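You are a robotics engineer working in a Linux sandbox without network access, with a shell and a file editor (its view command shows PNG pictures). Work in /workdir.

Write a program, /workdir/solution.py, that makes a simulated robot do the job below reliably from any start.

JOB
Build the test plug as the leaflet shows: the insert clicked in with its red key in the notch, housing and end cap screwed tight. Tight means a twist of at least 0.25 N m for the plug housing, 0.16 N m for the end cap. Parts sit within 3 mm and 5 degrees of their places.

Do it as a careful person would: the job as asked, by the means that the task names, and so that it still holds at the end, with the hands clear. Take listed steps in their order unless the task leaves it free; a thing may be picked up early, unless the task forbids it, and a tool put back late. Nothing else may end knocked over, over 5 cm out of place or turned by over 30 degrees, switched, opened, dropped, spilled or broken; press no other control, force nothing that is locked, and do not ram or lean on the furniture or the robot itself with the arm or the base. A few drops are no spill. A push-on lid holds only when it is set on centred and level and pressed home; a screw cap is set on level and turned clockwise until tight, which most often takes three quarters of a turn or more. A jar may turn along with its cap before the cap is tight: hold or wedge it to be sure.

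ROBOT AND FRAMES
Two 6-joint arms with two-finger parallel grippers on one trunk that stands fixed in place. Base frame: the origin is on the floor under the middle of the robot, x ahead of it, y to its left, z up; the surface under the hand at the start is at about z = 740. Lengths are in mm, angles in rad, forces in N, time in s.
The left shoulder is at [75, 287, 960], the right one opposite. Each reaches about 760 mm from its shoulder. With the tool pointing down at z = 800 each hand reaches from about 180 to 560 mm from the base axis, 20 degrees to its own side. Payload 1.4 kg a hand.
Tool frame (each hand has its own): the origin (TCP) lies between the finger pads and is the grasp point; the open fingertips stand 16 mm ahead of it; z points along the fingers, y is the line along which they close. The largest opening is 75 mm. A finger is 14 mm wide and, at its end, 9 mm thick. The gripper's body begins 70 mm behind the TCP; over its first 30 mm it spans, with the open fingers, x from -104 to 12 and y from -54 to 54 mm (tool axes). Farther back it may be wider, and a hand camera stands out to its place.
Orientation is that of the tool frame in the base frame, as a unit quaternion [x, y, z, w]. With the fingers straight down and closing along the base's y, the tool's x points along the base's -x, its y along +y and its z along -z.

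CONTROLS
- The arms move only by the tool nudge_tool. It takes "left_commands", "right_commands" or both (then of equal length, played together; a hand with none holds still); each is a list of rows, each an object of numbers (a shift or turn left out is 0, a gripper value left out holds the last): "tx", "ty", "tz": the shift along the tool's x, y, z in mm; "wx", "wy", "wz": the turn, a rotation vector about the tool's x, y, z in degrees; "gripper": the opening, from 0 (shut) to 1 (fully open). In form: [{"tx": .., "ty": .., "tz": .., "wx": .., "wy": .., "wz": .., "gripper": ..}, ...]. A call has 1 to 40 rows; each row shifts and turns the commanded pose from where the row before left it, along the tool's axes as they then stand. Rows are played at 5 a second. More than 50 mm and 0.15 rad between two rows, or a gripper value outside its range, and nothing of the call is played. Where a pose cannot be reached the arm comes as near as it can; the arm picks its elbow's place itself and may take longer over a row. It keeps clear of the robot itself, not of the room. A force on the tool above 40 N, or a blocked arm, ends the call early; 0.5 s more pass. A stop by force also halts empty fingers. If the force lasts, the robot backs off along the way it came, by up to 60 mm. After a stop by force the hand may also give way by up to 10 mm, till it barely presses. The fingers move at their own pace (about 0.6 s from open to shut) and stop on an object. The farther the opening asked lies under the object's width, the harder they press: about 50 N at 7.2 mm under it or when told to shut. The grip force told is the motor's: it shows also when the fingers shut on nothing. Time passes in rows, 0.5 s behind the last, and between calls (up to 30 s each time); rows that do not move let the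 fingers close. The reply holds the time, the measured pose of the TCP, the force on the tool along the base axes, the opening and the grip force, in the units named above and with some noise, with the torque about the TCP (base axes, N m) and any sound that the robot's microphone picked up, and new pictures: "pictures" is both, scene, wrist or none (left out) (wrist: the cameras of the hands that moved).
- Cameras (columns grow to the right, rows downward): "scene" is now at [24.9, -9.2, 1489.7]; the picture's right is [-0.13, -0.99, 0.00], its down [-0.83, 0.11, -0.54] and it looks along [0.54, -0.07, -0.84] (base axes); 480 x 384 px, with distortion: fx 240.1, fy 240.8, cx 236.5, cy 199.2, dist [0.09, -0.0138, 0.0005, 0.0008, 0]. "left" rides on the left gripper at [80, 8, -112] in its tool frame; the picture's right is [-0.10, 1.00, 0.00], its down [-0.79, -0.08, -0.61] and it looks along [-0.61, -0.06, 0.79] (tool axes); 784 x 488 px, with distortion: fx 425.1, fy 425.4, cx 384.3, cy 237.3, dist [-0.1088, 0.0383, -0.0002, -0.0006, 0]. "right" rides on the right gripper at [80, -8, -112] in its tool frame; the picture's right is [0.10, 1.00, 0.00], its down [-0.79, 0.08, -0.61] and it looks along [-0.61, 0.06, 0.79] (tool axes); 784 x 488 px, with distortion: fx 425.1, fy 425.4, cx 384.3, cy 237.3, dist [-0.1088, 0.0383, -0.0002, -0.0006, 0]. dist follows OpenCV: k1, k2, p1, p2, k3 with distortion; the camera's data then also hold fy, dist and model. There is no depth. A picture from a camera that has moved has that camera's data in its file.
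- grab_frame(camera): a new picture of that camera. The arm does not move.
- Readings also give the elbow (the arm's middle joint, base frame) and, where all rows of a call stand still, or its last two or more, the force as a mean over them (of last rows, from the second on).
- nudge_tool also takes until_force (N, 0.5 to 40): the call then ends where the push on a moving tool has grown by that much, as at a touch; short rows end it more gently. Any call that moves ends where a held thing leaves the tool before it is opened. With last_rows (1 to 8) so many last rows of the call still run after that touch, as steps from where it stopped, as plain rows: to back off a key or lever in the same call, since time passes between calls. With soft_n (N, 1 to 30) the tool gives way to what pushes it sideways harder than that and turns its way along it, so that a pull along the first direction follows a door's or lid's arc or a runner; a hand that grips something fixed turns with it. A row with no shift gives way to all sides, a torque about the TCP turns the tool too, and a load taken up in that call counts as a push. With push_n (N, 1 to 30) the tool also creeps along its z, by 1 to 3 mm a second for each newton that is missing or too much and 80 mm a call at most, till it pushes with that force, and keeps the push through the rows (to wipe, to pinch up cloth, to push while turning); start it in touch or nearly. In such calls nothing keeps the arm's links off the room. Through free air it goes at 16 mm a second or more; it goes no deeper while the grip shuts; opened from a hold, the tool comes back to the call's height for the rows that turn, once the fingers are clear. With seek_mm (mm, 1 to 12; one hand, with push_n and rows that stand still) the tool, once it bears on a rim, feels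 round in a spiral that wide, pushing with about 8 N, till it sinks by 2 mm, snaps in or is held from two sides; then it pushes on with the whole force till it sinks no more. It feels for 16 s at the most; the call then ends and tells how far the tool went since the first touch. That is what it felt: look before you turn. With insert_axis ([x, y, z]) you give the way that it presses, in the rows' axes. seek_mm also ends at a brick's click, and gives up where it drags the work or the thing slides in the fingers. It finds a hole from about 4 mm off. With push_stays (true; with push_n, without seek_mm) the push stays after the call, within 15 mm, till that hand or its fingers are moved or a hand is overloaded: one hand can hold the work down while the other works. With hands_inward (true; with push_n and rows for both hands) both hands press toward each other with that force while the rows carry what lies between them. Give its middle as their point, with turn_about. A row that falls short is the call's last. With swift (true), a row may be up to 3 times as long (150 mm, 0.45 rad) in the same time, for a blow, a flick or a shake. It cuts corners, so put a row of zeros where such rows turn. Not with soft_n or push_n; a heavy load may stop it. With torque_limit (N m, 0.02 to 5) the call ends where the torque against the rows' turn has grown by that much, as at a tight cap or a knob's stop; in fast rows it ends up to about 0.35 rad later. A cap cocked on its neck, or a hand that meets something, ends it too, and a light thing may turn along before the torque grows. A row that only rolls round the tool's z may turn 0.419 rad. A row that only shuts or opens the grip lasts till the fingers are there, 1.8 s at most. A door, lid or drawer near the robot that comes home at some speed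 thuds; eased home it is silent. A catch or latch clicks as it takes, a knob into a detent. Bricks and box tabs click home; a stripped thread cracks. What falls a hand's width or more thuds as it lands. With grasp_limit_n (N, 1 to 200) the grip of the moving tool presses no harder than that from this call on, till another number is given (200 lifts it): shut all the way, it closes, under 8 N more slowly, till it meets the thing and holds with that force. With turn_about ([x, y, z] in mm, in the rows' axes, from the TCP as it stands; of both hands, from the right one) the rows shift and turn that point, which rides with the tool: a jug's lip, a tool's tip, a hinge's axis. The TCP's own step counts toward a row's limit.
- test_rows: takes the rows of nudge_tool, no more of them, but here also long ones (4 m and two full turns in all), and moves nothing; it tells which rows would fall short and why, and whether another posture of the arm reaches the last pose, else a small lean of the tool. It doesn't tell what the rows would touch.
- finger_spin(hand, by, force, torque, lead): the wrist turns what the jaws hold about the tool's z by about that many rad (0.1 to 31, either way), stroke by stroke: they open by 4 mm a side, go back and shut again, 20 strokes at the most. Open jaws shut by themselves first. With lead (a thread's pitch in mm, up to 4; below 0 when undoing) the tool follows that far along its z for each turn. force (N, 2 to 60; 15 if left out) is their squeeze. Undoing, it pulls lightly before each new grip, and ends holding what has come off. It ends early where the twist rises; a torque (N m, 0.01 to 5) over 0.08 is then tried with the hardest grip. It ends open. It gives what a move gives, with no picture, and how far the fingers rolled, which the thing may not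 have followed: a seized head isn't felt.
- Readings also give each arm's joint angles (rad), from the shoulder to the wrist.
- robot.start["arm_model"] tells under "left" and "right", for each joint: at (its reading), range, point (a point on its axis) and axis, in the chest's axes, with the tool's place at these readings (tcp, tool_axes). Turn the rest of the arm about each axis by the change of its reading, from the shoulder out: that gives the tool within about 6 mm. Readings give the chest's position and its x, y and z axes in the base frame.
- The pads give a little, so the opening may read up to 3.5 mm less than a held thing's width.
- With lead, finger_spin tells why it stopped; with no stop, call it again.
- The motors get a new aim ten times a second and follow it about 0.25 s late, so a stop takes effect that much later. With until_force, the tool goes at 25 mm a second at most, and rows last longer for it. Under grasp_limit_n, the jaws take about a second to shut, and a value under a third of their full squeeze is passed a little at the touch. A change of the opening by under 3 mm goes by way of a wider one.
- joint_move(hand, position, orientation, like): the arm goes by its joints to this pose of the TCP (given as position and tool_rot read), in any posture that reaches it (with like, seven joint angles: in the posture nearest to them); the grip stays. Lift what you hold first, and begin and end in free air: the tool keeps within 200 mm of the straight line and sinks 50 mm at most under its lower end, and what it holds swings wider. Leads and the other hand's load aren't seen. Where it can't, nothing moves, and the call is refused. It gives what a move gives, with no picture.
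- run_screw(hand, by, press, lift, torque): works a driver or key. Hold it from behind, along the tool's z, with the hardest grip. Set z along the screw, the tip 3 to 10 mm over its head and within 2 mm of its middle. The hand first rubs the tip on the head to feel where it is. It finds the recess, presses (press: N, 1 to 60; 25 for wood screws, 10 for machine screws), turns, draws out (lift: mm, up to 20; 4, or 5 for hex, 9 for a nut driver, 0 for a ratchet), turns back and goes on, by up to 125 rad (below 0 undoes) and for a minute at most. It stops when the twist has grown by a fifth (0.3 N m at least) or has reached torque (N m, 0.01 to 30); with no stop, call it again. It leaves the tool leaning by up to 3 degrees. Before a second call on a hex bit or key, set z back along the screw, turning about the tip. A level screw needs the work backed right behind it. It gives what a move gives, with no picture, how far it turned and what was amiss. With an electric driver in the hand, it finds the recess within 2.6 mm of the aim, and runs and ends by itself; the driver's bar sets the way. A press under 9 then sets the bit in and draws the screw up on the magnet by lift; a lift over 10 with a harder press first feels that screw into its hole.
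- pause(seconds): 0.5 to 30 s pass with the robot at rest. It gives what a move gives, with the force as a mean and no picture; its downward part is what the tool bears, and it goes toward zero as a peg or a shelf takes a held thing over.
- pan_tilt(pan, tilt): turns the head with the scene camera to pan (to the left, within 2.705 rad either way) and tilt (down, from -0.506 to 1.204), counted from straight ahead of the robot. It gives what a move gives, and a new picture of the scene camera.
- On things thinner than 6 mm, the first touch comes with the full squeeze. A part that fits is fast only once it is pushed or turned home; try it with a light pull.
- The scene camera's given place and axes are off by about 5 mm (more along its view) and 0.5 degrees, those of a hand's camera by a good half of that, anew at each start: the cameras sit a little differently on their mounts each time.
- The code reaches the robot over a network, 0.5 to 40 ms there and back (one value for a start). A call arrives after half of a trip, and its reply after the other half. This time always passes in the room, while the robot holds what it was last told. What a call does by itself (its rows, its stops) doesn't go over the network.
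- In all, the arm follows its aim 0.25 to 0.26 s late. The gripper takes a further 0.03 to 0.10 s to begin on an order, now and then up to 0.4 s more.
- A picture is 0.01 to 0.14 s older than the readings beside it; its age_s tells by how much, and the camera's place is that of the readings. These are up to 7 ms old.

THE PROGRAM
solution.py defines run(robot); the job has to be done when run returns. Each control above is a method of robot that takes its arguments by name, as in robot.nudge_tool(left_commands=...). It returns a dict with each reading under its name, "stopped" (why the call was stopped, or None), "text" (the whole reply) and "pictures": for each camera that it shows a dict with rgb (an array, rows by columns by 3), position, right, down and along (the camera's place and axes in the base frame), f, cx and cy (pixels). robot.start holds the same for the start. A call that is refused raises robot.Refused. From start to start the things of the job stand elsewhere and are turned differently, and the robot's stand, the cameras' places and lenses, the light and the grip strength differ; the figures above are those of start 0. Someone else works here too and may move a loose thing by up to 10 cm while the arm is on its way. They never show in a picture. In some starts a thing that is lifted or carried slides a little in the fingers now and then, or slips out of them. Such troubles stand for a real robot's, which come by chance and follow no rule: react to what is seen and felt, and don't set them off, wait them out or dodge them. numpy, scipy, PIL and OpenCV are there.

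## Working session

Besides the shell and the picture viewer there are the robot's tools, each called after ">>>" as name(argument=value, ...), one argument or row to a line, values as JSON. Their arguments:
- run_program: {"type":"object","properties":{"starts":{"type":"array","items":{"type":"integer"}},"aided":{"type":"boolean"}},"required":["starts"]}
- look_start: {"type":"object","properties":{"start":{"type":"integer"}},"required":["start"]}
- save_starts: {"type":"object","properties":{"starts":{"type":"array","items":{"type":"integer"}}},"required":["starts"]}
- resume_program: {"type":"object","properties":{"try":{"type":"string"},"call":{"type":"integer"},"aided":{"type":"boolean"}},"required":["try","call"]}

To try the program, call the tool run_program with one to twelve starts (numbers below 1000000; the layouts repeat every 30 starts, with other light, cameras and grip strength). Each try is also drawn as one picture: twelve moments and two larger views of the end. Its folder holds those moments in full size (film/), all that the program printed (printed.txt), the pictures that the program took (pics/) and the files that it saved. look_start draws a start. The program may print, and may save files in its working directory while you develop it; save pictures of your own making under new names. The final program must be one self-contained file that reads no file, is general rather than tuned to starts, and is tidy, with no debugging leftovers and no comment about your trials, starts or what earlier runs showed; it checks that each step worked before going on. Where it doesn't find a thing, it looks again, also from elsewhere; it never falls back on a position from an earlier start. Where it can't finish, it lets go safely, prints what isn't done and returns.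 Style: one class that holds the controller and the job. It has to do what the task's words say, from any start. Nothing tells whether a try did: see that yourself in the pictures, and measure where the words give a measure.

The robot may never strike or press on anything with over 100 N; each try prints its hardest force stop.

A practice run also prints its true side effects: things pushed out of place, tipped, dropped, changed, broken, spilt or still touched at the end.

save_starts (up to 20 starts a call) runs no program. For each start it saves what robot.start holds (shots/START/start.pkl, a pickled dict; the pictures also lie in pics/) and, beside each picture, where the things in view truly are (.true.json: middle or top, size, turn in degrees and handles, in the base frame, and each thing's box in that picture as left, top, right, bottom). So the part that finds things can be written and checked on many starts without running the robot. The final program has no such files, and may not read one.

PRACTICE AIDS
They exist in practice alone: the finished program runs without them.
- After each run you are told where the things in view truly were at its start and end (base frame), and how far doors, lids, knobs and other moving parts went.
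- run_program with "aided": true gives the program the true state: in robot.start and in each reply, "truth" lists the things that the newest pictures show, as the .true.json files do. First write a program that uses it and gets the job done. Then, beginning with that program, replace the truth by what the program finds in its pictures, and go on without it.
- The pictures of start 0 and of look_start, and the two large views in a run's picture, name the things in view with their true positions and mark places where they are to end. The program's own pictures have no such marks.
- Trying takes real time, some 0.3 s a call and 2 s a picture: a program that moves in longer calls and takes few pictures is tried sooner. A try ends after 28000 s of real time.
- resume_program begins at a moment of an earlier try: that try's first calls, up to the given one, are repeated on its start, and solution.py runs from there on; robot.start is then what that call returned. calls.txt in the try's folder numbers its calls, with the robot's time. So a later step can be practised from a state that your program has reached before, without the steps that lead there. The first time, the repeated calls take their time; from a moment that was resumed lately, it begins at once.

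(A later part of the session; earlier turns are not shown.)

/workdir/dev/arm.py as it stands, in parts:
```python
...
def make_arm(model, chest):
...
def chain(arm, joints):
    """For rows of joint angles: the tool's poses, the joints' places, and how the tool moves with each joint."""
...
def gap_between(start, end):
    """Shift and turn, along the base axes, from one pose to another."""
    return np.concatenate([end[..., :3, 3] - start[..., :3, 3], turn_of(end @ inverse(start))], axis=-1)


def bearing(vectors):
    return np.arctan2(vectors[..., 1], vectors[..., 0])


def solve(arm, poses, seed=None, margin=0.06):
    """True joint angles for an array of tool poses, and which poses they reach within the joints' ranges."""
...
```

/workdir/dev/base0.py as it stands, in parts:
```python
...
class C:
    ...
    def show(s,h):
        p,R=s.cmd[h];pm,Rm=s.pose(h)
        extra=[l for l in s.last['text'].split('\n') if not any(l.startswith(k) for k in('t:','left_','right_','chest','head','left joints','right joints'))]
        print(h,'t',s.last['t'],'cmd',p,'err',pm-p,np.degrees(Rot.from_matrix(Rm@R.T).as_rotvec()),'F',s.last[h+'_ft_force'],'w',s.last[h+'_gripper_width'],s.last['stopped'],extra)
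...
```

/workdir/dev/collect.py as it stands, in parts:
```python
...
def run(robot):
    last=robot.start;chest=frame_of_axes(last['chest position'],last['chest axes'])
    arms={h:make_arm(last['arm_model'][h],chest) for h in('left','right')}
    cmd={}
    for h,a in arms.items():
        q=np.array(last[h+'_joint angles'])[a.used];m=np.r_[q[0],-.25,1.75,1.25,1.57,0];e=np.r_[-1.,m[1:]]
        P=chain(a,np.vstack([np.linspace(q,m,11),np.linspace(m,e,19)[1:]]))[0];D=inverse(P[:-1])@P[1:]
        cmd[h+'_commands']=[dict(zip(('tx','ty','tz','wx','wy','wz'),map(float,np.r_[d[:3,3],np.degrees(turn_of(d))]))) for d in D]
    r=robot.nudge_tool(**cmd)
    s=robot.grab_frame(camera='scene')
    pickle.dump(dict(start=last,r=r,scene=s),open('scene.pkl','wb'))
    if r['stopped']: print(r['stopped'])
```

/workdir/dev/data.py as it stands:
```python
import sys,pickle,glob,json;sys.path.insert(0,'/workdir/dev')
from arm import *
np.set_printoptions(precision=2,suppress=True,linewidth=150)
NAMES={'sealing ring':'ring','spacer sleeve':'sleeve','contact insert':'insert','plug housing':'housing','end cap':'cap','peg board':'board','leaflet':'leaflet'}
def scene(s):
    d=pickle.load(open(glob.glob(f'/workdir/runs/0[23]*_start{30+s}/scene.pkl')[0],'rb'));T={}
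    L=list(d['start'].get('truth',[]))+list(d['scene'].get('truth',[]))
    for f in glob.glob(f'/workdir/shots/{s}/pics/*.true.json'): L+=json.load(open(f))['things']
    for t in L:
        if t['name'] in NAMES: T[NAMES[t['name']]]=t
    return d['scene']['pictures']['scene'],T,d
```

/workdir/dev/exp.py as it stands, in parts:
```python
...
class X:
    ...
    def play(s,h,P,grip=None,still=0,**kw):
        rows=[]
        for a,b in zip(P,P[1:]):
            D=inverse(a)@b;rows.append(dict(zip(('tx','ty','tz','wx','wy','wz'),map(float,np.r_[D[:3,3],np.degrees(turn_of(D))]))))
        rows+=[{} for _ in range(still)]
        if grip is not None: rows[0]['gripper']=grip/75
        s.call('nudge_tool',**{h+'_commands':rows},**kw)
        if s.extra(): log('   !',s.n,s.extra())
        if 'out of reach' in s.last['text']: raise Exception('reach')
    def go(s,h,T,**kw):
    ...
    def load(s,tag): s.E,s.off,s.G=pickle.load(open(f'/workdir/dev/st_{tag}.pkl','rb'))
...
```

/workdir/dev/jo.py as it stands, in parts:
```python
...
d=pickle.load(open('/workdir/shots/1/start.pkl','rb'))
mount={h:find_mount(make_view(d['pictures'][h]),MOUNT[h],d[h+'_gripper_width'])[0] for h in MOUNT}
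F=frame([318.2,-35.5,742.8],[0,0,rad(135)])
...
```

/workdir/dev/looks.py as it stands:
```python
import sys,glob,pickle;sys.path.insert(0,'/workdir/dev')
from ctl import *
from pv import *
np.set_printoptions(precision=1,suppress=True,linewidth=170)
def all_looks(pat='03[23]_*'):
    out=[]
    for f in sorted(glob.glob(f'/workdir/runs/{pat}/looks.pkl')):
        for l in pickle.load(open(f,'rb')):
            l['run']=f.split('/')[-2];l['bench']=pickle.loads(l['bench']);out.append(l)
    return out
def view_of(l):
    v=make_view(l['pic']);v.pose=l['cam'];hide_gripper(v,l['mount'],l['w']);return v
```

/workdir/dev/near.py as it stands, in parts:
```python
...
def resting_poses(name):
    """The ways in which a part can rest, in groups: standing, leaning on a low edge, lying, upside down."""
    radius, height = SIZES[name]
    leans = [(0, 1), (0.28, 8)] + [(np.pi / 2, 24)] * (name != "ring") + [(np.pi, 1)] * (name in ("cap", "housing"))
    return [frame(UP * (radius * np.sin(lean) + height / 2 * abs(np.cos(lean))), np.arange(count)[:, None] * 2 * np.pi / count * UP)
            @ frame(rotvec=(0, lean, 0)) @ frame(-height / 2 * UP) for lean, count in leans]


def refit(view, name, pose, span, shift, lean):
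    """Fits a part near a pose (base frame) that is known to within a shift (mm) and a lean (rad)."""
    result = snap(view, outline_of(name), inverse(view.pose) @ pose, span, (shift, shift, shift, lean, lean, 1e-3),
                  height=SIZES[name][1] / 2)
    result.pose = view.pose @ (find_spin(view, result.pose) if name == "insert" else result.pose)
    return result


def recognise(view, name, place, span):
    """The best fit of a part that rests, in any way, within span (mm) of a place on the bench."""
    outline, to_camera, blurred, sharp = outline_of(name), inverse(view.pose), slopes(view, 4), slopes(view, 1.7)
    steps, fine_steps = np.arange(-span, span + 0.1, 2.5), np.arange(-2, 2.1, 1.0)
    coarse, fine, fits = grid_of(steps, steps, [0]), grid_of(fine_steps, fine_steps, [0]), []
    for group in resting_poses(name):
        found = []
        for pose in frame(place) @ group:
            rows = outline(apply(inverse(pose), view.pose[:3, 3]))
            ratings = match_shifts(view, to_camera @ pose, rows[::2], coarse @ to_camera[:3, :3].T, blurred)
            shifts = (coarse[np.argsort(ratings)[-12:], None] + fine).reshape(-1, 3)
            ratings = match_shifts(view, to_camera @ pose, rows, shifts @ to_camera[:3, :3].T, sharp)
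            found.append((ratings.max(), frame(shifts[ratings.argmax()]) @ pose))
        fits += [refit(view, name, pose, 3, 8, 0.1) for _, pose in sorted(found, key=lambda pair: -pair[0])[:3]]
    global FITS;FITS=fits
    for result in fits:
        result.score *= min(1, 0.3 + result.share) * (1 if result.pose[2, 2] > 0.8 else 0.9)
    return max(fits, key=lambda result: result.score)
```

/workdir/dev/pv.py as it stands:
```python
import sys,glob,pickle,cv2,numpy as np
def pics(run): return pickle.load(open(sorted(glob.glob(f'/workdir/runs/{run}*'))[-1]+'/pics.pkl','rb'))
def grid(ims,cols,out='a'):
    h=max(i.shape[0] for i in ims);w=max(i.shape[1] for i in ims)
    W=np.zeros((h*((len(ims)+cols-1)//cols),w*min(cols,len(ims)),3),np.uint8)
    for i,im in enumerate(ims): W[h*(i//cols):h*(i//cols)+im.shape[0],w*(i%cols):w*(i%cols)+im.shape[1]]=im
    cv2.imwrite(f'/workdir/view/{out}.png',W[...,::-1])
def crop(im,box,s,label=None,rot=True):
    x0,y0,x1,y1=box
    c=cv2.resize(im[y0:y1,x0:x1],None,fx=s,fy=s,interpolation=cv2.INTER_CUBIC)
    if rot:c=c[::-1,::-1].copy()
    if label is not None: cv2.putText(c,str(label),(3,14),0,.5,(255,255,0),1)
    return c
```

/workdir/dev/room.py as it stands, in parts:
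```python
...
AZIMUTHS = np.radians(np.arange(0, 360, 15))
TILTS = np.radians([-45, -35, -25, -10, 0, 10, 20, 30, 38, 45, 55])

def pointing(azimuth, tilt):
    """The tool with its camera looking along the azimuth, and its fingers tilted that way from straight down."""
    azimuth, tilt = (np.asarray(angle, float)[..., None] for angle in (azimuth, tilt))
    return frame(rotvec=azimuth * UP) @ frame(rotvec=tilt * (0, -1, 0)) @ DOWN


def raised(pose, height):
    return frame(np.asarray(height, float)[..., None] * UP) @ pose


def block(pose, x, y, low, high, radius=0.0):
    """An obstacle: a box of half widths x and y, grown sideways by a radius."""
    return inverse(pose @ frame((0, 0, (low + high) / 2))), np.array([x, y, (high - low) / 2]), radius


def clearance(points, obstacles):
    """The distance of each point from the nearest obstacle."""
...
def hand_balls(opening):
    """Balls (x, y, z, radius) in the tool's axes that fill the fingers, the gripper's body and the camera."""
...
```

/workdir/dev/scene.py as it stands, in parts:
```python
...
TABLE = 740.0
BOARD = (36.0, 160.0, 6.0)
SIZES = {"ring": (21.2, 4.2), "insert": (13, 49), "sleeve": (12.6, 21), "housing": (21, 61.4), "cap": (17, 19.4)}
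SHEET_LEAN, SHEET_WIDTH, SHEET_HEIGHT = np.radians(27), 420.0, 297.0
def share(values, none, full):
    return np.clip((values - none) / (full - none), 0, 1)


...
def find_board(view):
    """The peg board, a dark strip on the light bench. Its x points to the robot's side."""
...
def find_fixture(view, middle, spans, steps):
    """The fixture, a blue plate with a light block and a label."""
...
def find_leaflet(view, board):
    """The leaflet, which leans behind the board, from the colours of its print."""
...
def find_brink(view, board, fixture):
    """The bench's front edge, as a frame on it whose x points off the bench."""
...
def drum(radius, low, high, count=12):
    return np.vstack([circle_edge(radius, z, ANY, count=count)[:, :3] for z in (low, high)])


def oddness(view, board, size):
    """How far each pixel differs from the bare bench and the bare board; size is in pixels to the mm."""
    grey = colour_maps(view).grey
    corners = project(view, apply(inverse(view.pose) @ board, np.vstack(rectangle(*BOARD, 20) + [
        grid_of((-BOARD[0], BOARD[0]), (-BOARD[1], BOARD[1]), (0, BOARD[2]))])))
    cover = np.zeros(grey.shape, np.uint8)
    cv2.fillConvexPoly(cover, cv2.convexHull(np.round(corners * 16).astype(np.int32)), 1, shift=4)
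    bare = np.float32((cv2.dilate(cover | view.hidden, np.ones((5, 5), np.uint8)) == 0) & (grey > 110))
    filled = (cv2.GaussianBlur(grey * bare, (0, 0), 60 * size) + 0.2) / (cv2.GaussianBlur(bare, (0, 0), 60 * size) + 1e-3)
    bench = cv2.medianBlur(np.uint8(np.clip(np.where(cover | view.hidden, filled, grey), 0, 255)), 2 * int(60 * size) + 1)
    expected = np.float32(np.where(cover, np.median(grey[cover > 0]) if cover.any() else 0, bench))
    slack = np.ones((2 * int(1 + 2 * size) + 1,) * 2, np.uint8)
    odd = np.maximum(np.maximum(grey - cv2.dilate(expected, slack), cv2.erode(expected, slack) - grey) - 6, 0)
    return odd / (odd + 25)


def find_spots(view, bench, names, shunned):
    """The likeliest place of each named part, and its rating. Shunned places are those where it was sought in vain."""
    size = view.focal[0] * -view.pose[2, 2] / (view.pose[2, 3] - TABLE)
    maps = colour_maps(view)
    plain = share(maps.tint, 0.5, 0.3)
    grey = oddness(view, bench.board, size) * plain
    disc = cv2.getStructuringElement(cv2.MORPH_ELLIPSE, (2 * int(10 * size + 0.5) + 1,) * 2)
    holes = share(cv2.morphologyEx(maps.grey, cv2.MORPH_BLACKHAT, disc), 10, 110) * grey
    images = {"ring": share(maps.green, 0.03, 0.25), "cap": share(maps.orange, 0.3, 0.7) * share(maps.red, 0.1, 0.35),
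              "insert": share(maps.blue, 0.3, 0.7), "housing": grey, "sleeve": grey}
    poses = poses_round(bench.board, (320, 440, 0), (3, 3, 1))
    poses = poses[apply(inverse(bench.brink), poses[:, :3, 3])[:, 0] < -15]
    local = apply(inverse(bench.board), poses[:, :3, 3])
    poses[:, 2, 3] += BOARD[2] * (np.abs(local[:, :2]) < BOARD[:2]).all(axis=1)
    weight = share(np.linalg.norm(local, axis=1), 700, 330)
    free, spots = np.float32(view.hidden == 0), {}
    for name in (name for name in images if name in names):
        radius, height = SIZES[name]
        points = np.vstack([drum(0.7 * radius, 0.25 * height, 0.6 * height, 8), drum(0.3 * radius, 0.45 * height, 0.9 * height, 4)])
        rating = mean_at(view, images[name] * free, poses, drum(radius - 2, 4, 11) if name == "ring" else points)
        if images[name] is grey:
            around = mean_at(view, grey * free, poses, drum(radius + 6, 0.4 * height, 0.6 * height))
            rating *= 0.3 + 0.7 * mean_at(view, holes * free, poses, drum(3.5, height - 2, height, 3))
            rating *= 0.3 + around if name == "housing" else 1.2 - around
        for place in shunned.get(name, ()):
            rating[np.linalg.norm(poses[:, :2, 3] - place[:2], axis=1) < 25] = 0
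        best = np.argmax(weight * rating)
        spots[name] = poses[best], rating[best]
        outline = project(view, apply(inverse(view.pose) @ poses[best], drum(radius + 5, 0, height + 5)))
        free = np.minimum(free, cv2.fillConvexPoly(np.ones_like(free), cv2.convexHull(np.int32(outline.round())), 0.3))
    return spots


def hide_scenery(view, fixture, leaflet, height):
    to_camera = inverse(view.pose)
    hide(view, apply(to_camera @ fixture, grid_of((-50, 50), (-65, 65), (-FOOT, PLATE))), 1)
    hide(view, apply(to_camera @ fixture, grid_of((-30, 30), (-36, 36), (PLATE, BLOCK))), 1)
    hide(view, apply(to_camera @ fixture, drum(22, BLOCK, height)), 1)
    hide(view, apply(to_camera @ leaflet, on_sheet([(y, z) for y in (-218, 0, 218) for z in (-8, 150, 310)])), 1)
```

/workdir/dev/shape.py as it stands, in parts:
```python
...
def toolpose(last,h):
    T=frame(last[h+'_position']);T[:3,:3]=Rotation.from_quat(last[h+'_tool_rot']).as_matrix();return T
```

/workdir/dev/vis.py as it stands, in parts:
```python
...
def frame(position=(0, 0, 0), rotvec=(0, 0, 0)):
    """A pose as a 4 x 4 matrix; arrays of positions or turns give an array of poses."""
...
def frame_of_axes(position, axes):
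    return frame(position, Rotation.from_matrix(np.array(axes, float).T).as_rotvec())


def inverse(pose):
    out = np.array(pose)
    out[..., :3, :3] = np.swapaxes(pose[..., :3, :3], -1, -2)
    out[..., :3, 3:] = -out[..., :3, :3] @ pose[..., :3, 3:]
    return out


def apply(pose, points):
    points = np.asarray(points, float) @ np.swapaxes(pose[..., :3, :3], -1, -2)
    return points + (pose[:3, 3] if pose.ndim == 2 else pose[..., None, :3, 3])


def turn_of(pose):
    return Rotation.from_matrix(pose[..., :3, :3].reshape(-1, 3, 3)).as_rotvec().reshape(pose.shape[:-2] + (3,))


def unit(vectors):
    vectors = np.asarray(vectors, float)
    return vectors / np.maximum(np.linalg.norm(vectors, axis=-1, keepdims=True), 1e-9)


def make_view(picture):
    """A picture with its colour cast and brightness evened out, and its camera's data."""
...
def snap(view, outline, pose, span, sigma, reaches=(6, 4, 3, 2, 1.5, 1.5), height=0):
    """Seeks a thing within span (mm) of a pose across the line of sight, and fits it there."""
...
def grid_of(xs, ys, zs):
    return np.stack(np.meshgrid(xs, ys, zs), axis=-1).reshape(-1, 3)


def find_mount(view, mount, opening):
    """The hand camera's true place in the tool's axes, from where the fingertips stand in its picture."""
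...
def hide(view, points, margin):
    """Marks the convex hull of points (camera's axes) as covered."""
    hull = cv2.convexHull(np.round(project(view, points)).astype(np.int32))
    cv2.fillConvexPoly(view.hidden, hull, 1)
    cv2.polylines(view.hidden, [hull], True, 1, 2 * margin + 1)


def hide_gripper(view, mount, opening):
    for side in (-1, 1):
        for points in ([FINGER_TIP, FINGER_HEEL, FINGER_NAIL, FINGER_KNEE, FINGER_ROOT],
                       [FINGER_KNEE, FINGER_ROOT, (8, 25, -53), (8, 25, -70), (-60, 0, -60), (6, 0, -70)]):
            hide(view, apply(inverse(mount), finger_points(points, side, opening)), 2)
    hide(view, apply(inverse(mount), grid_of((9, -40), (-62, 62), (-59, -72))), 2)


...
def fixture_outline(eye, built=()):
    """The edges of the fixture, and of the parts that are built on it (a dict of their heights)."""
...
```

```bash
cd /workdir && python3 - <<'EOF'
s=open('dev/scene.py').read()
s=s.replace('''def find_spots(view, bench, names, shunned):
    """The likeliest place of each named part, and its rating. Shunned places are those where it was sought in vain."""''','''def find_spots(view, bench, names, shunned, known):
    """The likeliest place of each named part, and its rating.

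    Places where a part was sought in vain are shunned; the one where it was last known to be is favoured.
    """''')
s=s.replace("weight = share(np.linalg.norm(local, axis=1), 700, 330)","weight = share(np.linalg.norm(local, axis=1), 480, 300)")
s=s.replace('''        best = np.argmax(weight * rating)
''','''        if name in known and images[name] is grey:
            rating[np.linalg.norm(poses[:, :2, 3] - middle_of(name, known[name])[:2], axis=1) < 25] *= 2.5
        best = np.argmax(weight * rating)
''')
s=s.replace('''def oddness(''','''def middle_of(name, pose):
    return apply(pose, SIZES[name][1] / 2 * UP)


def hull_of(name, pose):
    radius, height = SIZES[name]
    return apply(pose, drum(radius, 0, height, 24))


def oddness(''')
open('dev/scene.py','w').write(s)
s=open('dev/near.py').read()
a=s.index('        fits += [refit')
s=s[:a]+'''        for _, pose in sorted(found, key=lambda pair: -pair[0])[:3]:
            fits.append(refit(view, name, pose, 3, 8, 0.1))
            fits[-1].score *= min(1, 0.3 + fits[-1].share) * (1 if fits[-1].pose[2, 2] > 0.8 else 0.87)
        if max(result.score for result in fits) > 0.76 and len(fits) > 1 and name != "cap":
            break
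    return max(fits, key=lambda result: result.score)
'''
open('dev/near.py','w').write(s)
s=open('dev/room.py').read()
s=s.replace("TILTS = np.radians([-45, -35, -25, -10, 0, 10, 20, 30, 38, 45, 55])","TILTS = np.radians((np.arange(0, 360, 7.5) + 180) % 360 - 180)")
open('dev/room.py','w').write(s)
EOF
cat > dev/ctl.py <<'EOF'
from room import *

HANDS = ("left", "right")
MOUNTS = {"left": frame((79.92, 7.87, -112.06), (-0.496, -0.5474, 1.6015)),
          "right": frame((80.08, -7.96, -111.48), (-0.5335, -0.4835, 1.4155))}
FOLDED = np.array([-1.0, -0.25, 1.75, 1.25, 1.57, 0.0])
PLATFORM = block(frame(), 165, 430, 0, 900)
WIDE = 75.0
PITCH = 1.5


class Steps(SimpleNamespace):
    pass


# For each part, in the leaflet's order. Heights are those of its foot: grip is measured from there, the others in the
# fixture's frame. It is lined up at each gate (height, tolerance), may catch at snag, and has gone on when it is at rest.
PARTS = {
    "ring": SimpleNamespace(grip=2.5, gates=[(78, 0.9)], snag=72.0, rest=65.5, score=0.4, torque=0),
    "insert": SimpleNamespace(grip=33.0, gates=[(77, 0.8)], snag=72.4, rest=57.5, score=0.42, torque=0),
    "sleeve": SimpleNamespace(grip=13.0, gates=[(103, 1.0), (96.5, 0.45)], snag=92.8, rest=87.7, score=0.6, torque=0),
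    "housing": SimpleNamespace(grip=24.0, gates=[(115, 2.0), (78, 0.9)], snag=72.4, rest=69.4, score=0.6, torque=0.5),
    "cap": SimpleNamespace(grip=12.0, gates=[(130, 0.8)], snag=125.1, rest=118.0, score=0.45, torque=0.4),
}


def grasps(name, extra=0.0):
    """Tool poses in a part's frame, by azimuth and tilt, that hold it across its axis."""
    return frame((PARTS[name].grip + extra) * UP) @ pointing(AZIMUTHS[:, None], TILTS) @ frame((0, 0, -10))


def width_of(name):
    return 2 * SIZES[name][0]


def upright(pose):
    """The pose turned by the shortest way till its z points up."""
    lean = np.cross(pose[:3, 2], UP)
    return frame(pose[:3, 3], unit(lean) * np.arccos(np.clip(pose[2, 2], -1, 1))) @ frame(rotvec=turn_of(pose))


def cheapest(cost):
    return np.unravel_index(np.argmin(cost), cost.shape)


class PlugBuilder:
    """Builds the test plug. Steps that go wrong raise RuntimeError, and are then tried again from a new look."""

    def __init__(self, robot):
        self.robot, self.reading = robot, robot.start
        chest = frame_of_axes(self.reading["chest position"], self.reading["chest axes"])
        self.arms = {hand: make_arm(self.reading["arm_model"][hand], chest) for hand in HANDS}
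        for hand, arm in self.arms.items():
            arm.mount = find_mount(make_view(self.reading["pictures"][hand]), MOUNTS[hand], self.opening(hand))[0]
            arm.sightings, arm.slack, arm.acquainted = [], np.eye(4), False
        self.bench = None
        self.built, self.loose, self.known, self.shunned = {}, {}, {}, {}
        self.hand, self.held, self.clicked = HANDS[0], None, False
        self.random, self.setbacks = np.random.default_rng(0), 0

    # Moving

    def opening(self, hand):
        return self.reading[hand + "_gripper_width"]

    def joints(self, hand):
        """The arm's true joint angles, from the finer reading of the tool's pose."""
        arm, scale = self.arms[hand], np.array([1, 1, 1, 100, 100, 100])
        read = frame(self.reading[hand + "_position"], Rotation.from_quat(self.reading[hand + "_tool_rot"]).as_rotvec())
        joints = np.array(self.reading[hand + "_joint angles"])[arm.used]
        tools, _, motion = chain(arm, joints[None])
        motion = motion[0] * scale
        return joints + arm.errors + np.linalg.solve(motion @ motion.T + 400 * np.eye(6),
                                                     motion @ (gap_between(tools[0], read) * scale))

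    def tool(self, hand):
        arm = self.arms[hand]
        return chain(arm, self.joints(hand)[None])[0][0] @ arm.slack

    def send(self, hand, rows, **options):
        for first in range(0, len(rows), 40):
            self.reading = self.robot.nudge_tool(**{hand + "_commands": rows[first:first + 40]}, **options)
            self.clicked |= "snap" in self.reading["text"]
            if self.held and self.opening(hand) < width_of(self.held.name) - 7:
                name, self.held = self.held.name, None
                raise RuntimeError(f"the {name} slipped out of the fingers")
            if "out of reach" in self.reading["text"]:
                raise RuntimeError(f"the {hand} arm fell short")
            if self.reading["stopped"]:
                if "torque_limit" in options and "torque" in self.reading["stopped"]:
                    return
                raise RuntimeError(f"the {hand} arm was stopped: {self.reading['stopped']}")

    def follow(self, hand, path, pace=40.0, opening=None, rest=0, **options):
        """Moves through a list of true joint angles, by at most pace (mm) in a row."""
        arm, path = self.arms[hand], np.vstack([self.joints(hand), path])
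        fine = np.vstack([np.linspace(a, b, 8, endpoint=False) for a, b in zip(path, path[1:])] + [path[-1]])
        poses = chain(arm, fine)[0]
        gaps = gap_between(poses[:-1], poses[1:])
        length = np.r_[0, np.cumsum(np.maximum(np.linalg.norm(gaps[:, :3], axis=1) / pace,
                                               np.linalg.norm(gaps[:, 3:], axis=1) / 0.135) + 1e-9)]
        marks = np.linspace(0, length[-1], 1 + int(np.ceil(length[-1])))
        poses = chain(arm, np.stack([np.interp(marks, length, angles) for angles in (fine - arm.errors).T], axis=1))[0]
        steps = inverse(poses[:-1]) @ poses[1:]
        rows = [dict(zip(("tx", "ty", "tz", "wx", "wy", "wz"), row.tolist()))
                for row in np.hstack([steps[:, :3, 3], np.degrees(turn_of(steps))])]
        if opening is not None:
            rows[0]["gripper"] = min(opening / WIDE, 1.0)
        self.send(hand, rows + [{}] * rest, **options)

    def line(self, hand, goal, start=None):
        """Joint angles along the straight way to a pose, as far as the arm can follow it, and whether it can."""
        arm, seed = self.arms[hand], self.joints(hand) if start is None else start
        here = chain(arm, seed[None])[0][0]
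        gap = gap_between(here, goal)
        shares = np.linspace(0, 1, 2 + int(max(np.linalg.norm(gap[:3]) / 15, np.linalg.norm(gap[3:]) / 0.1)))[1:, None]
        poses = frame(here[:3, 3] + shares * gap[:3], shares * gap[3:]) @ frame(rotvec=turn_of(here))
        path, reached = solve(arm, poses, seed, 0.01)
        return path, reached.all()

    def glide(self, hand, goal, pace=20.0, gain=1.0, **options):
        """Moves straight toward a pose, by a share (gain) of the way."""
        here = self.tool(hand)
        gap = gain * gap_between(here, goal)
        goal = frame(here[:3, 3] + gap[:3], gap[3:]) @ frame(rotvec=turn_of(here))
        path, reached = self.line(hand, goal @ inverse(self.arms[hand].slack))
        if not reached:
            raise RuntimeError(f"the {hand} arm does not reach")
        self.follow(hand, path, pace, **options)

    def settle(self, hand, goal, tolerance=1.3, tries=4):
        """Makes up for what the soft joints have left of the way to a pose."""
        for _ in range(tries):
            if np.linalg.norm(gap_between(self.tool(hand), goal) * (1, 1, 0.8, 40, 40, 40)) < tolerance:
                return
            self.glide(hand, goal, 8, 0.8)

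    def lift(self, hand, height, pace=15.0):
        self.follow(hand, self.line(hand, raised(self.tool(hand) @ inverse(self.arms[hand].slack), height))[0], pace)

    def grip(self, hand, opening):
        self.send(hand, [{"gripper": min(opening / WIDE, 1.0)}, {}])

    def top(self):
        return max([RIM] + [z + SIZES[name][1] for name, z in self.built.items()])

    def obstacles(self, without=None):
        """What stands on the bench. The fixture counts as high as it is built, unless the hand is to work on it."""
        bench = self.bench
        things = [PLATFORM, block(bench.leaflet @ frame(rotvec=(0, -SHEET_LEAN, 0)) @ frame((-55, 0, 0)), 59, 216, -60, 303),
                  block(bench.fixture, 51, 66, -50, 13), block(bench.fixture, 31, 37, 0, BLOCK + 1)]
        things += [block(bench.board @ frame((0, side * 740, 0)), 500, 300, 0, 120) for side in (-1, 1)]
        things += [block(bench.fixture, 0, 0, 0, self.top(), 23)] * (without != "plug")
        for name, pose in self.loose.items():
            if name != without:
                sure = pose is self.known.get(name)
                radius, height = SIZES["housing" if name == "sleeve" and not sure else name]
                doubt = 1 if sure else 6
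                things.append(block(pose, 0, 0, -doubt, height + doubt, radius + doubt))
        return things

    def ground(self):
        """The bench, the peg board, and the two rails across its middle."""
        board, ring = self.bench.board, self.known.get("ring")
        rails = board if ring is None or ring[2, 3] < TABLE + 12 else frame((ring[:3, 3] - board[:3, 3]) * (1, 1, 0)) @ board
        return [block(frame(), 2000, 2000, 0, TABLE), block(board, BOARD[0], BOARD[1], -50, BOARD[2]),
                block(rails, 31, 14, 0, RAILS + 3)]

    def room(self, hand, joints, balls, obstacles):
        """For rows of joint angles: how far the hand (or other balls) and the forearm stay from the obstacles."""
        poses, places, _ = chain(self.arms[hand], joints)
        forearm = places[:, 3:4] + np.array([0, 0.25, 0.5, 0.75])[:, None] * (places[:, 2:3] - places[:, 3:4])
        points = np.float32(np.concatenate([apply(poses, balls[:, :3]), forearm], axis=1))
        return (clearance(points, obstacles) - np.r_[balls[:, 3], [52] * 4]).min(axis=1)

    def travel(self, hand, goal, opening=None):
        """Goes to joint angles by the lowest way that keeps clear of everything."""
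        arm, start = self.arms[hand], self.joints(hand)
        balls = hand_balls(max(self.opening(hand), opening or 0))
        if self.held:
            balls = np.vstack([balls, np.pad(hull_of(self.held.name, self.held.pose)[::3], ((0, 0), (0, 1)))])
        obstacles = self.obstacles() + [block(frame(), 2000, 2000, 0, TABLE + 55)]
        ends, ways = chain(arm, np.array([start, goal]))[0], []
        for fold in (0, 0.3, 0.6, 1):
            for height in TABLE + np.array([90, 115, 140, 165, 190, 220, 260]):
                up, down = (self.line(hand, raised(pose, max(height - pose[2, 3], 0)), joints)[0]
                            for pose, joints in zip(ends, (start, goal)))
                over = np.linspace(up[-1], down[-1], 31)
                over[:, 1:] += (FOLDED[1:] - over[:, 1:]) * fold * np.minimum(1, 4 * np.sin(np.linspace(0, np.pi, 31)) / np.pi)[:, None]
                ways.append((self.room(hand, over, balls, obstacles).min(), np.vstack([up, over, down[::-1], goal])))
                if ways[-1][0] > 15:
                    break
            if ways[-1][0] > 15:
                break
        gap, way = max(ways, key=lambda way: way[0])
        if gap < 0:
            raise RuntimeError(f"there is no clear way for the {hand} arm")
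        arm.slack = np.eye(4)
        self.follow(hand, way, opening=opening)

    def travel_to(self, hand, pose, opening=None):
        joints, reached = solve(self.arms[hand], pose[None], margin=0.02)
        if not reached[0]:
            raise RuntimeError(f"the {hand} arm does not reach")
        self.travel(hand, joints[0], opening)

    def park(self, hand):
        """Folds the arm away to its side, out of the head camera's view."""
        joints = self.joints(hand)
        if np.abs(joints - FOLDED).max() < 0.2:
            return
        if self.bench is None:
            self.follow(hand, [np.r_[joints[0], FOLDED[1:]], FOLDED])
        else:
            self.travel(hand, FOLDED)

    def engage(self, hand):
        """Clears the other arm away and gets this one ready for work."""
        self.park(HANDS[hand == HANDS[0]])
        self.hand = hand
        if not self.arms[hand].acquainted:
            self.acquaint(hand)

    def strain(self, poses, opening, obstacles, lift=30):
        """A cost for each hand and tool pose: infinite where the arm cannot work there, higher where room is short."""
        flat, balls = poses.reshape(-1, 4, 4), hand_balls(opening)
        cost = np.full((len(HANDS), len(flat)), np.inf)
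        for row, (hand, arm) in zip(cost, self.arms.items()):
            outward = flat[:, :3, 3] - arm.points[0]
            index = np.flatnonzero((np.linalg.norm(outward, axis=1) < 780) & (flat[:, 2, 2] < -0.55))
            joints, reached = solve(arm, flat[index], margin=0.1)
            index, joints = index[reached], joints[reached]
            if len(index):
                beyond = frame(10 * unit(outward[index] * (1, 1, 0)) + lift * UP) @ flat[index]
                gap, height = (self.room(hand, joints, balls, some) for some in (obstacles, self.ground()))
                tight = np.minimum(joints - arm.low - arm.errors, arm.high + arm.errors - joints).min(axis=1)
                row[index] = np.where(solve(arm, beyond, joints, 0.04)[1] & (gap > 0) & (height > -3),
                                      6 * share(gap, 14, 0) ** 2 + 3 * share(height, 4, -3) + share(tight, 0.3, 0.1), np.inf)
        cost += self.random.uniform(0, min(self.setbacks, 3), cost.shape)
        return cost.reshape((len(HANDS),) + poses.shape[:-2])

    # Looking

    def look(self, hand):
        arm = self.arms[hand]
        view = make_view(self.robot.grab_frame(camera=hand)["pictures"][hand])
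        view.pose = self.tool(hand) @ arm.mount
        hide_gripper(view, arm.mount, self.opening(hand))
        return view

    def look_from_head(self):
        for hand in (self.hand,) + HANDS:
            self.park(hand)
        view = make_view(self.robot.grab_frame(camera="scene")["pictures"]["scene"])
        view.pose[:3, 3] += self.bench.shift if self.bench else 0
        return view

    def find_bench(self):
        """Finds the peg board, the fixture, the leaflet and the bench's edge, turning the head if need be."""
        for pan in (None, 0.0, -0.5, 0.5, -0.25, 0.25):
            if pan is not None:
                self.robot.pan_tilt(pan=pan, tilt=1.0)
            view = self.look_from_head()
            board, board_rating = find_board(view)
            fixture, fixture_rating = find_fixture(view, board @ frame((190, 0, FOOT)), (130, 260, np.pi), (8, 8, 0.13))
            leaflet, leaflet_rating = find_leaflet(view, board)
            if board_rating > 0.7 and fixture_rating > 0.72 and leaflet_rating > 0.2:
                self.bench = SimpleNamespace(board=board, fixture=fixture, leaflet=leaflet, shift=np.zeros(3),
                                             brink=find_brink(view, board, fixture)[0], first=fixture)
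                return
        raise RuntimeError("the fixture and its peg board were not found")

    def note_spots(self, view):
        """Takes the places of the loose parts from a picture; a known pose is kept where it agrees."""
        hide_scenery(view, self.bench.fixture, self.bench.leaflet, self.top())
        names = [name for name in PARTS if name not in self.built]
        for name, (pose, rating) in find_spots(view, self.bench, names, self.shunned, self.known).items():
            if name in self.known and np.linalg.norm((middle_of(name, self.known[name]) - pose[:3, 3])[:2]) < 30:
                self.loose[name] = self.known[name]
            elif rating > 0.06:
                self.loose[name] = pose

    def viewpoints(self, target, distance):
        """Tool poses from which a hand's camera sees a point, and a cost for each hand and pose."""
        tilts = np.radians([0, 12, 25, 38])[:, None]
        sight = apply(MOUNTS["left"], distance * unit([0, -0.12, 1])) * (1, 0, 1)
        poses = frame(target) @ pointing(AZIMUTHS, tilts) @ frame(-sight)
        eyes = (poses @ MOUNTS["left"])[..., None, :3, 3]
        hidden = clearance(np.float32(target + np.linspace(0.3, 0.9, 9)[:, None] * (eyes - target)), self.obstacles())
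        cost = self.strain(poses, WIDE, [(pose, half + 8, radius) for pose, half, radius in self.obstacles()], 0)
        return poses, cost + 3 * tilts + 4 * share(hidden.min(axis=-1), 20, 0)

    def view_place(self, target, distance):
        """A picture of a point, from the hand that gets to it best."""
        poses, cost = self.viewpoints(target, distance)
        cost[HANDS.index(self.hand)] -= 1
        if np.isinf(cost.min()):
            return None
        best = cheapest(cost)
        self.engage(HANDS[best[0]])
        self.travel_to(self.hand, poses[best[1:]], WIDE)
        return self.look(self.hand)

    def sight_fixture(self, hand, view, wide=False):
        """Fits the fixture in a hand's picture, and so learns where the hand truly is."""
        arm, guess = self.arms[hand], self.bench.fixture

        def outline(eye):
            return fixture_outline(eye, self.built)

        if wide:
            guess = find_fixture(view, guess, (55, 55, 0.2), (4, 4, 0.05))[0]
        fits = [snap(view, outline, inverse(view.pose) @ guess @ frame(rotvec=turn * UP), 9, (20, 20, 20, 0.1, 0.1, 0.1),
                     (10, 7, 5, 4, 3, 2, 1.5, 1.5), RIM) for turn in ((0, np.pi) if wide else (0,))]
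        best = max(fits, key=lambda result: result.score)
        self.trace("fixture", view, best, outline)
        if best.score < 0.5 or best.share < 0.2:
            return False
        if best is not fits[0]:
            self.bench.fixture = self.bench.fixture @ frame(rotvec=np.pi * UP)
            self.bench.first = self.bench.first @ frame(rotvec=np.pi * UP)
        seen, joints = inverse(arm.mount @ best.pose), self.joints(hand) - arm.errors
        if best.share > 0.6 and all(np.abs(joints - earlier).max() > 0.25 for earlier, _ in arm.sightings):
            arm.sightings.append((joints, seen))
            self.calibrate()
        arm.slack = inverse(chain(arm, self.joints(hand)[None])[0][0]) @ self.bench.fixture @ seen
        view.pose = self.tool(hand) @ arm.mount
        return True

    def calibrate(self):
        """Finds the errors of the joints' readings and the fixture's place that agree best with all sightings."""
        bench = self.bench

        def misfit(values):
            fixture = frame(values[12:15]) @ bench.first @ frame(rotvec=values[15] * UP)
            gaps = [gap_between(chain(arm, np.array([joints for joints, _ in arm.sightings]) + errors)[0],
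                                fixture @ np.array([seen for _, seen in arm.sightings])) / (1.2, 1.2, 1.2, 0.006, 0.006, 0.006)
                    for arm, errors in zip(self.arms.values(), (values[:6], values[6:12])) if arm.sightings]
            return np.r_[np.vstack(gaps).ravel(), values / np.r_[[0.02, 0.02, 0.02, 0.04, 0.04, 0.04] * 2, 8, 8, 1, 0.03]]

        values = least_squares(misfit, np.zeros(16), loss="soft_l1", f_scale=2, x_scale="jac").x
        for arm, errors in zip(self.arms.values(), (values[:6], values[6:12])):
            arm.errors = errors
        move = frame(np.r_[values[12:14], 0] - bench.shift)
        bench.board, bench.leaflet, bench.brink = move @ bench.board, move @ bench.leaflet, move @ bench.brink
        for pose in {id(pose): pose for pose in [*self.loose.values(), *self.known.values()]}.values():
            pose[:] = move @ pose
        bench.fixture = frame(values[12:15]) @ bench.first @ frame(rotvec=values[15] * UP)
        bench.shift = np.r_[values[12:14], 0]

    def acquaint(self, hand):
        """Looks at the fixture from several sides, till the errors of this arm are known."""
        arm, visited = self.arms[hand], []
        while len(arm.sightings) < 3 and len(visited) < 6:
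            poses, cost = self.viewpoints(apply(self.bench.fixture, (0, 0, BLOCK)), 250 + 25 * (len(visited) // 3))
            cost = cost[HANDS.index(hand)]
            for pose in visited:
                cost = cost + 5 * share(np.linalg.norm(turn_of(poses @ inverse(pose)), axis=-1), 1.3, 0)
            if np.isinf(cost.min()):
                break
            visited.append(poses[cheapest(cost)])
            self.travel_to(hand, visited[-1], WIDE)
            self.sight_fixture(hand, self.look(hand), wide=True)
        arm.acquainted = True

    def support(self, name, place):
        """The height of what a part at this place rests on."""
        x, y = np.abs(apply(inverse(self.bench.board), place)[:2])
        if name == "ring" and x < 25 and y < 18:
            return TABLE + RAILS
        return TABLE + BOARD[2] * (x < BOARD[0] and y < BOARD[1])

    def examine(self, name):
        """Looks closely at the place where a part is thought to be, and notes what is there."""
        place = middle_of(name, self.loose[name])
        place[2] = self.support(name, place)
        view = self.view_place(place + 15 * UP, 215)
        kinds = [kind for kind in (("housing", "sleeve") if name in ("housing", "sleeve") else (name,))
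                 if kind not in self.built and view is not None]
        fits = {kind: recognise(view, kind, place, 32) for kind in kinds}
        kind = max((kind for kind in fits if fits[kind].score > PARTS[kind].score),
                   key=lambda kind: fits[kind].score, default=None)
        self.trace("examine " + name, view, fits)
        if kind != name:
            self.shunned.setdefault(name, []).append(place)
            if self.known.get(name) is self.loose.pop(name):
                del self.known[name]
            elif name in self.known:
                self.loose[name] = self.known[name]
        if kind:
            pose = fits[kind].pose
            level = pose[2, 2] > np.cos(0.1)
            pose = upright(pose) if level else pose
            floor = self.support(kind, middle_of(kind, pose)) if level or abs(pose[2, 2]) < 0.05 else TABLE + 1
            self.loose[kind] = self.known[kind] = raised(pose, floor - hull_of(kind, pose)[:, 2].min())
        return kind == name

    def search_from_hands(self, name):
        """Looks over the bench from nearby, for a part that the head camera does not show."""
        for x, y in ((150, 130), (150, -130), (30, 220), (30, -220), (-40, 80), (-40, -80), (220, 0), (70, 0)):
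            view = self.view_place(apply(self.bench.board, (x, y, 0)), 300)
            if view is not None:
                pose, rating = find_spots(view, self.bench, [name], self.shunned, {})[name]
                if rating > 0.25:
                    self.loose[name] = pose
                    if self.examine(name):
                        return True
        return False

    def locate(self, name):
        """Finds a part. The two grey parts are told apart first, since the tall one must not be overlooked."""
        for _ in range(5):
            self.note_spots(self.look_from_head())
            doubtful = [other for other in ("housing", "sleeve")
                        if other != name and other in self.loose and self.loose[other] is not self.known.get(other)]
            if all([self.examine(other) for other in doubtful if self.loose[other] is not self.known.get(other)]):
                if name not in self.loose:
                    break
                if self.examine(name):
                    return
        if not (name in self.loose and self.examine(name) or self.search_from_hands(name)):
            self.shunned.pop(name, None)
            raise RuntimeError(f"the {name} was not found")

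    # Fetching

    def mating_cost(self, name):
        """For each hand and grasp, the cost of setting the part on with it."""
        part = PARTS[name]
        cost = self.strain(self.bench.fixture @ frame(part.rest * UP) @ grasps(name), width_of(name) + 14,
                           self.obstacles("plug"), part.gates[0][0] + 12 - part.rest)
        cost += np.where((TILTS > -0.3) & (TILTS < 0.55), 6 * np.abs(TILTS), np.inf)
        if name == "insert":
            return cost + 2 * share(np.cos(AZIMUTHS), -0.7, 0.3)[:, None]
        return np.broadcast_to(cost.min(axis=1, keepdims=True), cost.shape)

    def free_spots(self, name):
        """Clear places on the bench round the fixture, the nearest first and well apart."""
        fixture, steps = self.bench.fixture[:3, 3], np.arange(-240, 241, 15.0)
        places = grid_of(steps, steps, [0]) + (*fixture[:2], TABLE)
        gap = clearance(np.float32(places + 3 * UP), self.obstacles(name) + self.ground()[1:])
        places = places[(gap > 30 + SIZES[name][0]) & (apply(inverse(self.bench.brink), places)[:, 0] < -60)]
        spots = []
        for place in places[np.argsort(np.linalg.norm(places - fixture, axis=1))]:
            if all(np.linalg.norm(place - other) > 70 for other in spots):
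                spots.append(place)
        return spots[:10]

    def plan(self, name):
        """Chooses hand and grasp. If no grasp serves for setting the part on, it also tells where to put it down first."""
        pose, opening, obstacles = self.known[name], width_of(name) + 16, self.obstacles(name)
        holds = grasps(name, 3.0 * (name == "ring" and pose[2, 3] < TABLE + 12))
        take = self.strain(pose @ holds, opening, obstacles, 15) + 8 * np.abs((pose @ holds)[..., 2, 1])
        mate = self.mating_cost(name)
        best = cheapest(take + mate)
        plans = [((take + mate)[best], best, None)]
        if plans[0][0] > 9 or np.isinf(plans[0][0]):
            plans += self.detours(name, take, mate)
        cost, (hand, azimuth, tilt), put = min(plans, key=lambda plan: plan[0])
        self.trace("plan", None, (name, cost, HANDS[hand], np.degrees(AZIMUTHS[azimuth]), np.degrees(TILTS[tilt]), put))
        if np.isinf(cost):
            raise RuntimeError(f"neither hand can get at the {name}")
        return HANDS[hand], pose @ holds[azimuth, tilt], put

    def detours(self, name, take, mate):
        """Plans that stand the part on a free spot or, failing that, lay it there so that it can be stood up next."""
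        opening, obstacles, plans = width_of(name) + 16, self.obstacles(name), []
        holds, turns = grasps(name, 3.0 * (name == "ring")), range(len(AZIMUTHS))
        for spot in self.free_spots(name):
            poses = frame(spot) @ holds
            stand = self.strain(poses, opening, obstacles, 15)
            for turn in turns:
                then = 7 + (np.roll(stand, -turn, axis=1) + mate).min()
                for slop in (-1, 0, 1):
                    cost = take + np.roll(stand, (-turn, -slop), axis=(1, 2)) + 2 * abs(slop) + then
                    best = cheapest(cost)
                    plans.append((cost[best], best, np.roll(poses, (-turn, -slop), axis=(0, 1))[best[1:]]))
        if np.isfinite([plan[0] for plan in plans]).any() or name == "ring":
            return plans
        for spot in self.free_spots(name)[:6]:
            for lying in resting_poses(name)[2][::3]:
                poses = frame(spot) @ lying @ holds[::len(AZIMUTHS) // 2]
                lie = self.strain(poses, opening, obstacles, 15)
                then = 20 + lie[..., np.abs(TILTS) < 0.95].min()
                for side in (0, 1):
                    for slop in (-1, 0, 1):
                        cost = take + np.roll(lie[:, side, None], -slop, axis=2) + 2 * abs(slop) + then
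                        best = cheapest(cost)
                        plans.append((cost[best], best, np.roll(poses[side], -slop, axis=0)[best[2]]))
        return plans

    def pick(self, hand, name, goal):
        """Takes a part with the tool at about this pose, making sure on the way that it is still there."""
        pose = self.known[name].copy()
        self.travel_to(hand, raised(goal, 12) @ frame((0, 0, -35)), width_of(name) + 16)
        for span, back in ((18, 22), (5, 0), (4, 0)):
            view = self.look(hand)
            result = refit(view, name, pose, span, 8, 0.03)
            self.trace("pick " + name, view, {name: result})
            if result.score < PARTS[name].score - 0.1:
                raise RuntimeError(f"the {name} is no longer where it was seen")
            move = frame(apply(result.pose, PARTS[name].grip * UP) - apply(pose, PARTS[name].grip * UP))
            pose, goal = move @ pose, move @ goal
            if span > 4:
                self.glide(hand, goal @ frame((0, 0, -back)), 10)
        self.settle(hand, goal)
        held = inverse(self.tool(hand)) @ pose
        self.grip(hand, 0)
        if abs(self.opening(hand) + 1.5 - width_of(name)) > 3.5:
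            raise RuntimeError(f"the fingers missed the {name}")
        self.held = SimpleNamespace(name=name, pose=frame((0, -apply(held, PARTS[name].grip * UP)[1], 0)) @ held)
        del self.loose[name], self.known[name]
        self.shunned.pop(name, None)
        self.lift(hand, 25, 8)

    def release(self, hand):
        name, self.held = self.held.name, None
        self.grip(hand, width_of(name) + 14)

    def put_down(self, hand, goal):
        """Sets the held part down on the bench, with the tool turned as at this pose and over it."""
        name = self.held.name
        self.travel_to(hand, raised(goal, 25))
        self.sight_held(hand, self.look(hand))
        goal = raised(goal, TABLE - 1 - hull_of(name, goal @ self.held.pose)[:, 2].min())
        self.glide(hand, goal, 5)
        self.settle(hand, goal, 1.5, 2)
        self.loose[name] = self.tool(hand) @ self.held.pose
        self.release(hand)
        self.glide(hand, raised(self.tool(hand), 10) @ frame((0, 0, -35)), 10)

    def fetch(self, name):
        """Gets a part into a hand that can set it on."""
        self.locate(name)
        for _ in range(4):
            hand, goal, put = self.plan(name)
            if not self.arms[hand].acquainted:
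                self.engage(hand)
                hand, goal, put = self.plan(name)
            self.engage(hand)
            self.pick(hand, name, goal)
            if put is None:
                return
            self.put_down(hand, put)
            if not self.examine(name):
                self.locate(name)
        raise RuntimeError(f"the {name} could not be brought to the fixture")

    # Building

    def sight_held(self, hand, view):
        """Fits the held part in a picture, and hides it there."""
        held, tool = self.held, self.tool(hand)
        for span, shift, lean in ((3, 2, 0.03), (10, 6, 0.15)):
            result = refit(view, held.name, tool @ held.pose, span, shift, lean)
            self.trace("held", view, {held.name: result})
            if result.score > 0.45:
                held.pose = inverse(tool) @ result.pose
                break
        hide(view, hull_of(held.name, inverse(view.pose) @ tool @ held.pose), 3)

    def measure(self, hand):
        """The held part's pose in the fixture's frame, from a new picture."""
        view = self.look(hand)
        self.sight_held(hand, view)
        if not self.sight_fixture(hand, view):
            raise RuntimeError("the fixture does not show in the hand's picture")
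        pose = inverse(self.bench.fixture) @ self.tool(hand) @ self.held.pose
        self.trace("measure", None, pose)
        return pose

    def steer(self, hand, place, spin, pace=5.0, gain=1.0):
        """Moves the held part, upright and with this spin, toward a place in the fixture's frame."""
        pose = inverse(self.bench.fixture) @ self.tool(hand) @ self.held.pose
        goal = frame(place, spin * UP) if self.held.name == "insert" else frame(place - pose[:3, 3]) @ upright(pose)
        self.glide(hand, self.bench.fixture @ goal @ inverse(self.held.pose), pace, gain)

    def line_up(self, hand, aim, height, tolerance, spin=0.0):
        """Brings the held part over a place, at a height, till the pictures show it there."""
        self.steer(hand, np.r_[aim, height], spin, 8)
        for _ in range(6):
            pose = self.measure(hand)
            askew = np.linalg.norm(pose[:2, 2]) > 0.03 or self.held.name == "insert" and abs(bearing(pose[:3, 0]) - spin) > 0.025
            if np.linalg.norm(pose[:2, 3] - aim) < tolerance and pose[2, 3] < height + 3 and not askew:
                break
            self.steer(hand, np.r_[aim, height], spin, gain=0.7)
        return inverse(self.bench.fixture) @ self.tool(hand) @ self.held.pose

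    def set_on(self, hand):
        """Lowers the held part into its place. Where it catches, it is lifted and lined up anew."""
        name, part = self.held.name, PARTS[self.held.name]
        spins = [0] if name == "insert" else AZIMUTHS
        poses = self.bench.fixture @ frame(part.rest * UP, np.outer(spins, UP)) @ inverse(self.held.pose)
        cost = self.strain(poses, width_of(name) + 14, self.obstacles("plug"), part.gates[0][0] + 12 - part.rest)[HANDS.index(hand)]
        cost = cost + 0.3 * sum(np.minimum(np.roll(cost, step), 2) for step in (-1, 1, 2, 3))
        self.travel_to(hand, raised(poses[cost.argmin()], part.gates[0][0] + 12 - part.rest))
        self.measure(hand)
        aim, gates, beyond = np.zeros(2), part.gates, 5.0 * (name != "ring")
        for attempt in range(12):
            stray = self.random.normal(0, 0.07 * attempt, 2)
            for height, tolerance in gates:
                pose = self.line_up(hand, aim + stray, height, tolerance)
            self.lift(hand, part.rest - beyond - pose[2, 3], 4)
            pose = self.measure(hand)
            if pose[2, 3] < (part.rest + part.snag) / 2 + (name == "housing"):
                return beyond
            if abs(pose[2, 3] - part.snag) < 2.5:
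                sight = pose[:3, 3] - apply(inverse(self.bench.fixture) @ self.tool(hand), self.arms[hand].mount[:3, 3])
                aim += 0.6 * (sight[:2] * (pose[2, 3] - part.snag) / sight[2] - aim)
            gates = [gate for gate in part.gates if gate[0] < pose[2, 3] + 8] or part.gates[-1:]
            self.lift(hand, pose[2, 3] - part.rest + beyond + 8, 8)
            self.measure(hand)
        raise RuntimeError(f"the {name} would not go on")

    def click_in(self, hand):
        """Presses the insert home, twisting it to and fro while its key rests on the rim. Returns the extra stroke."""
        pressed = 0.0
        for twist in np.radians([0, 4, -8, 12, -16, 20, -24, 28, -32, 36]):
            if twist:
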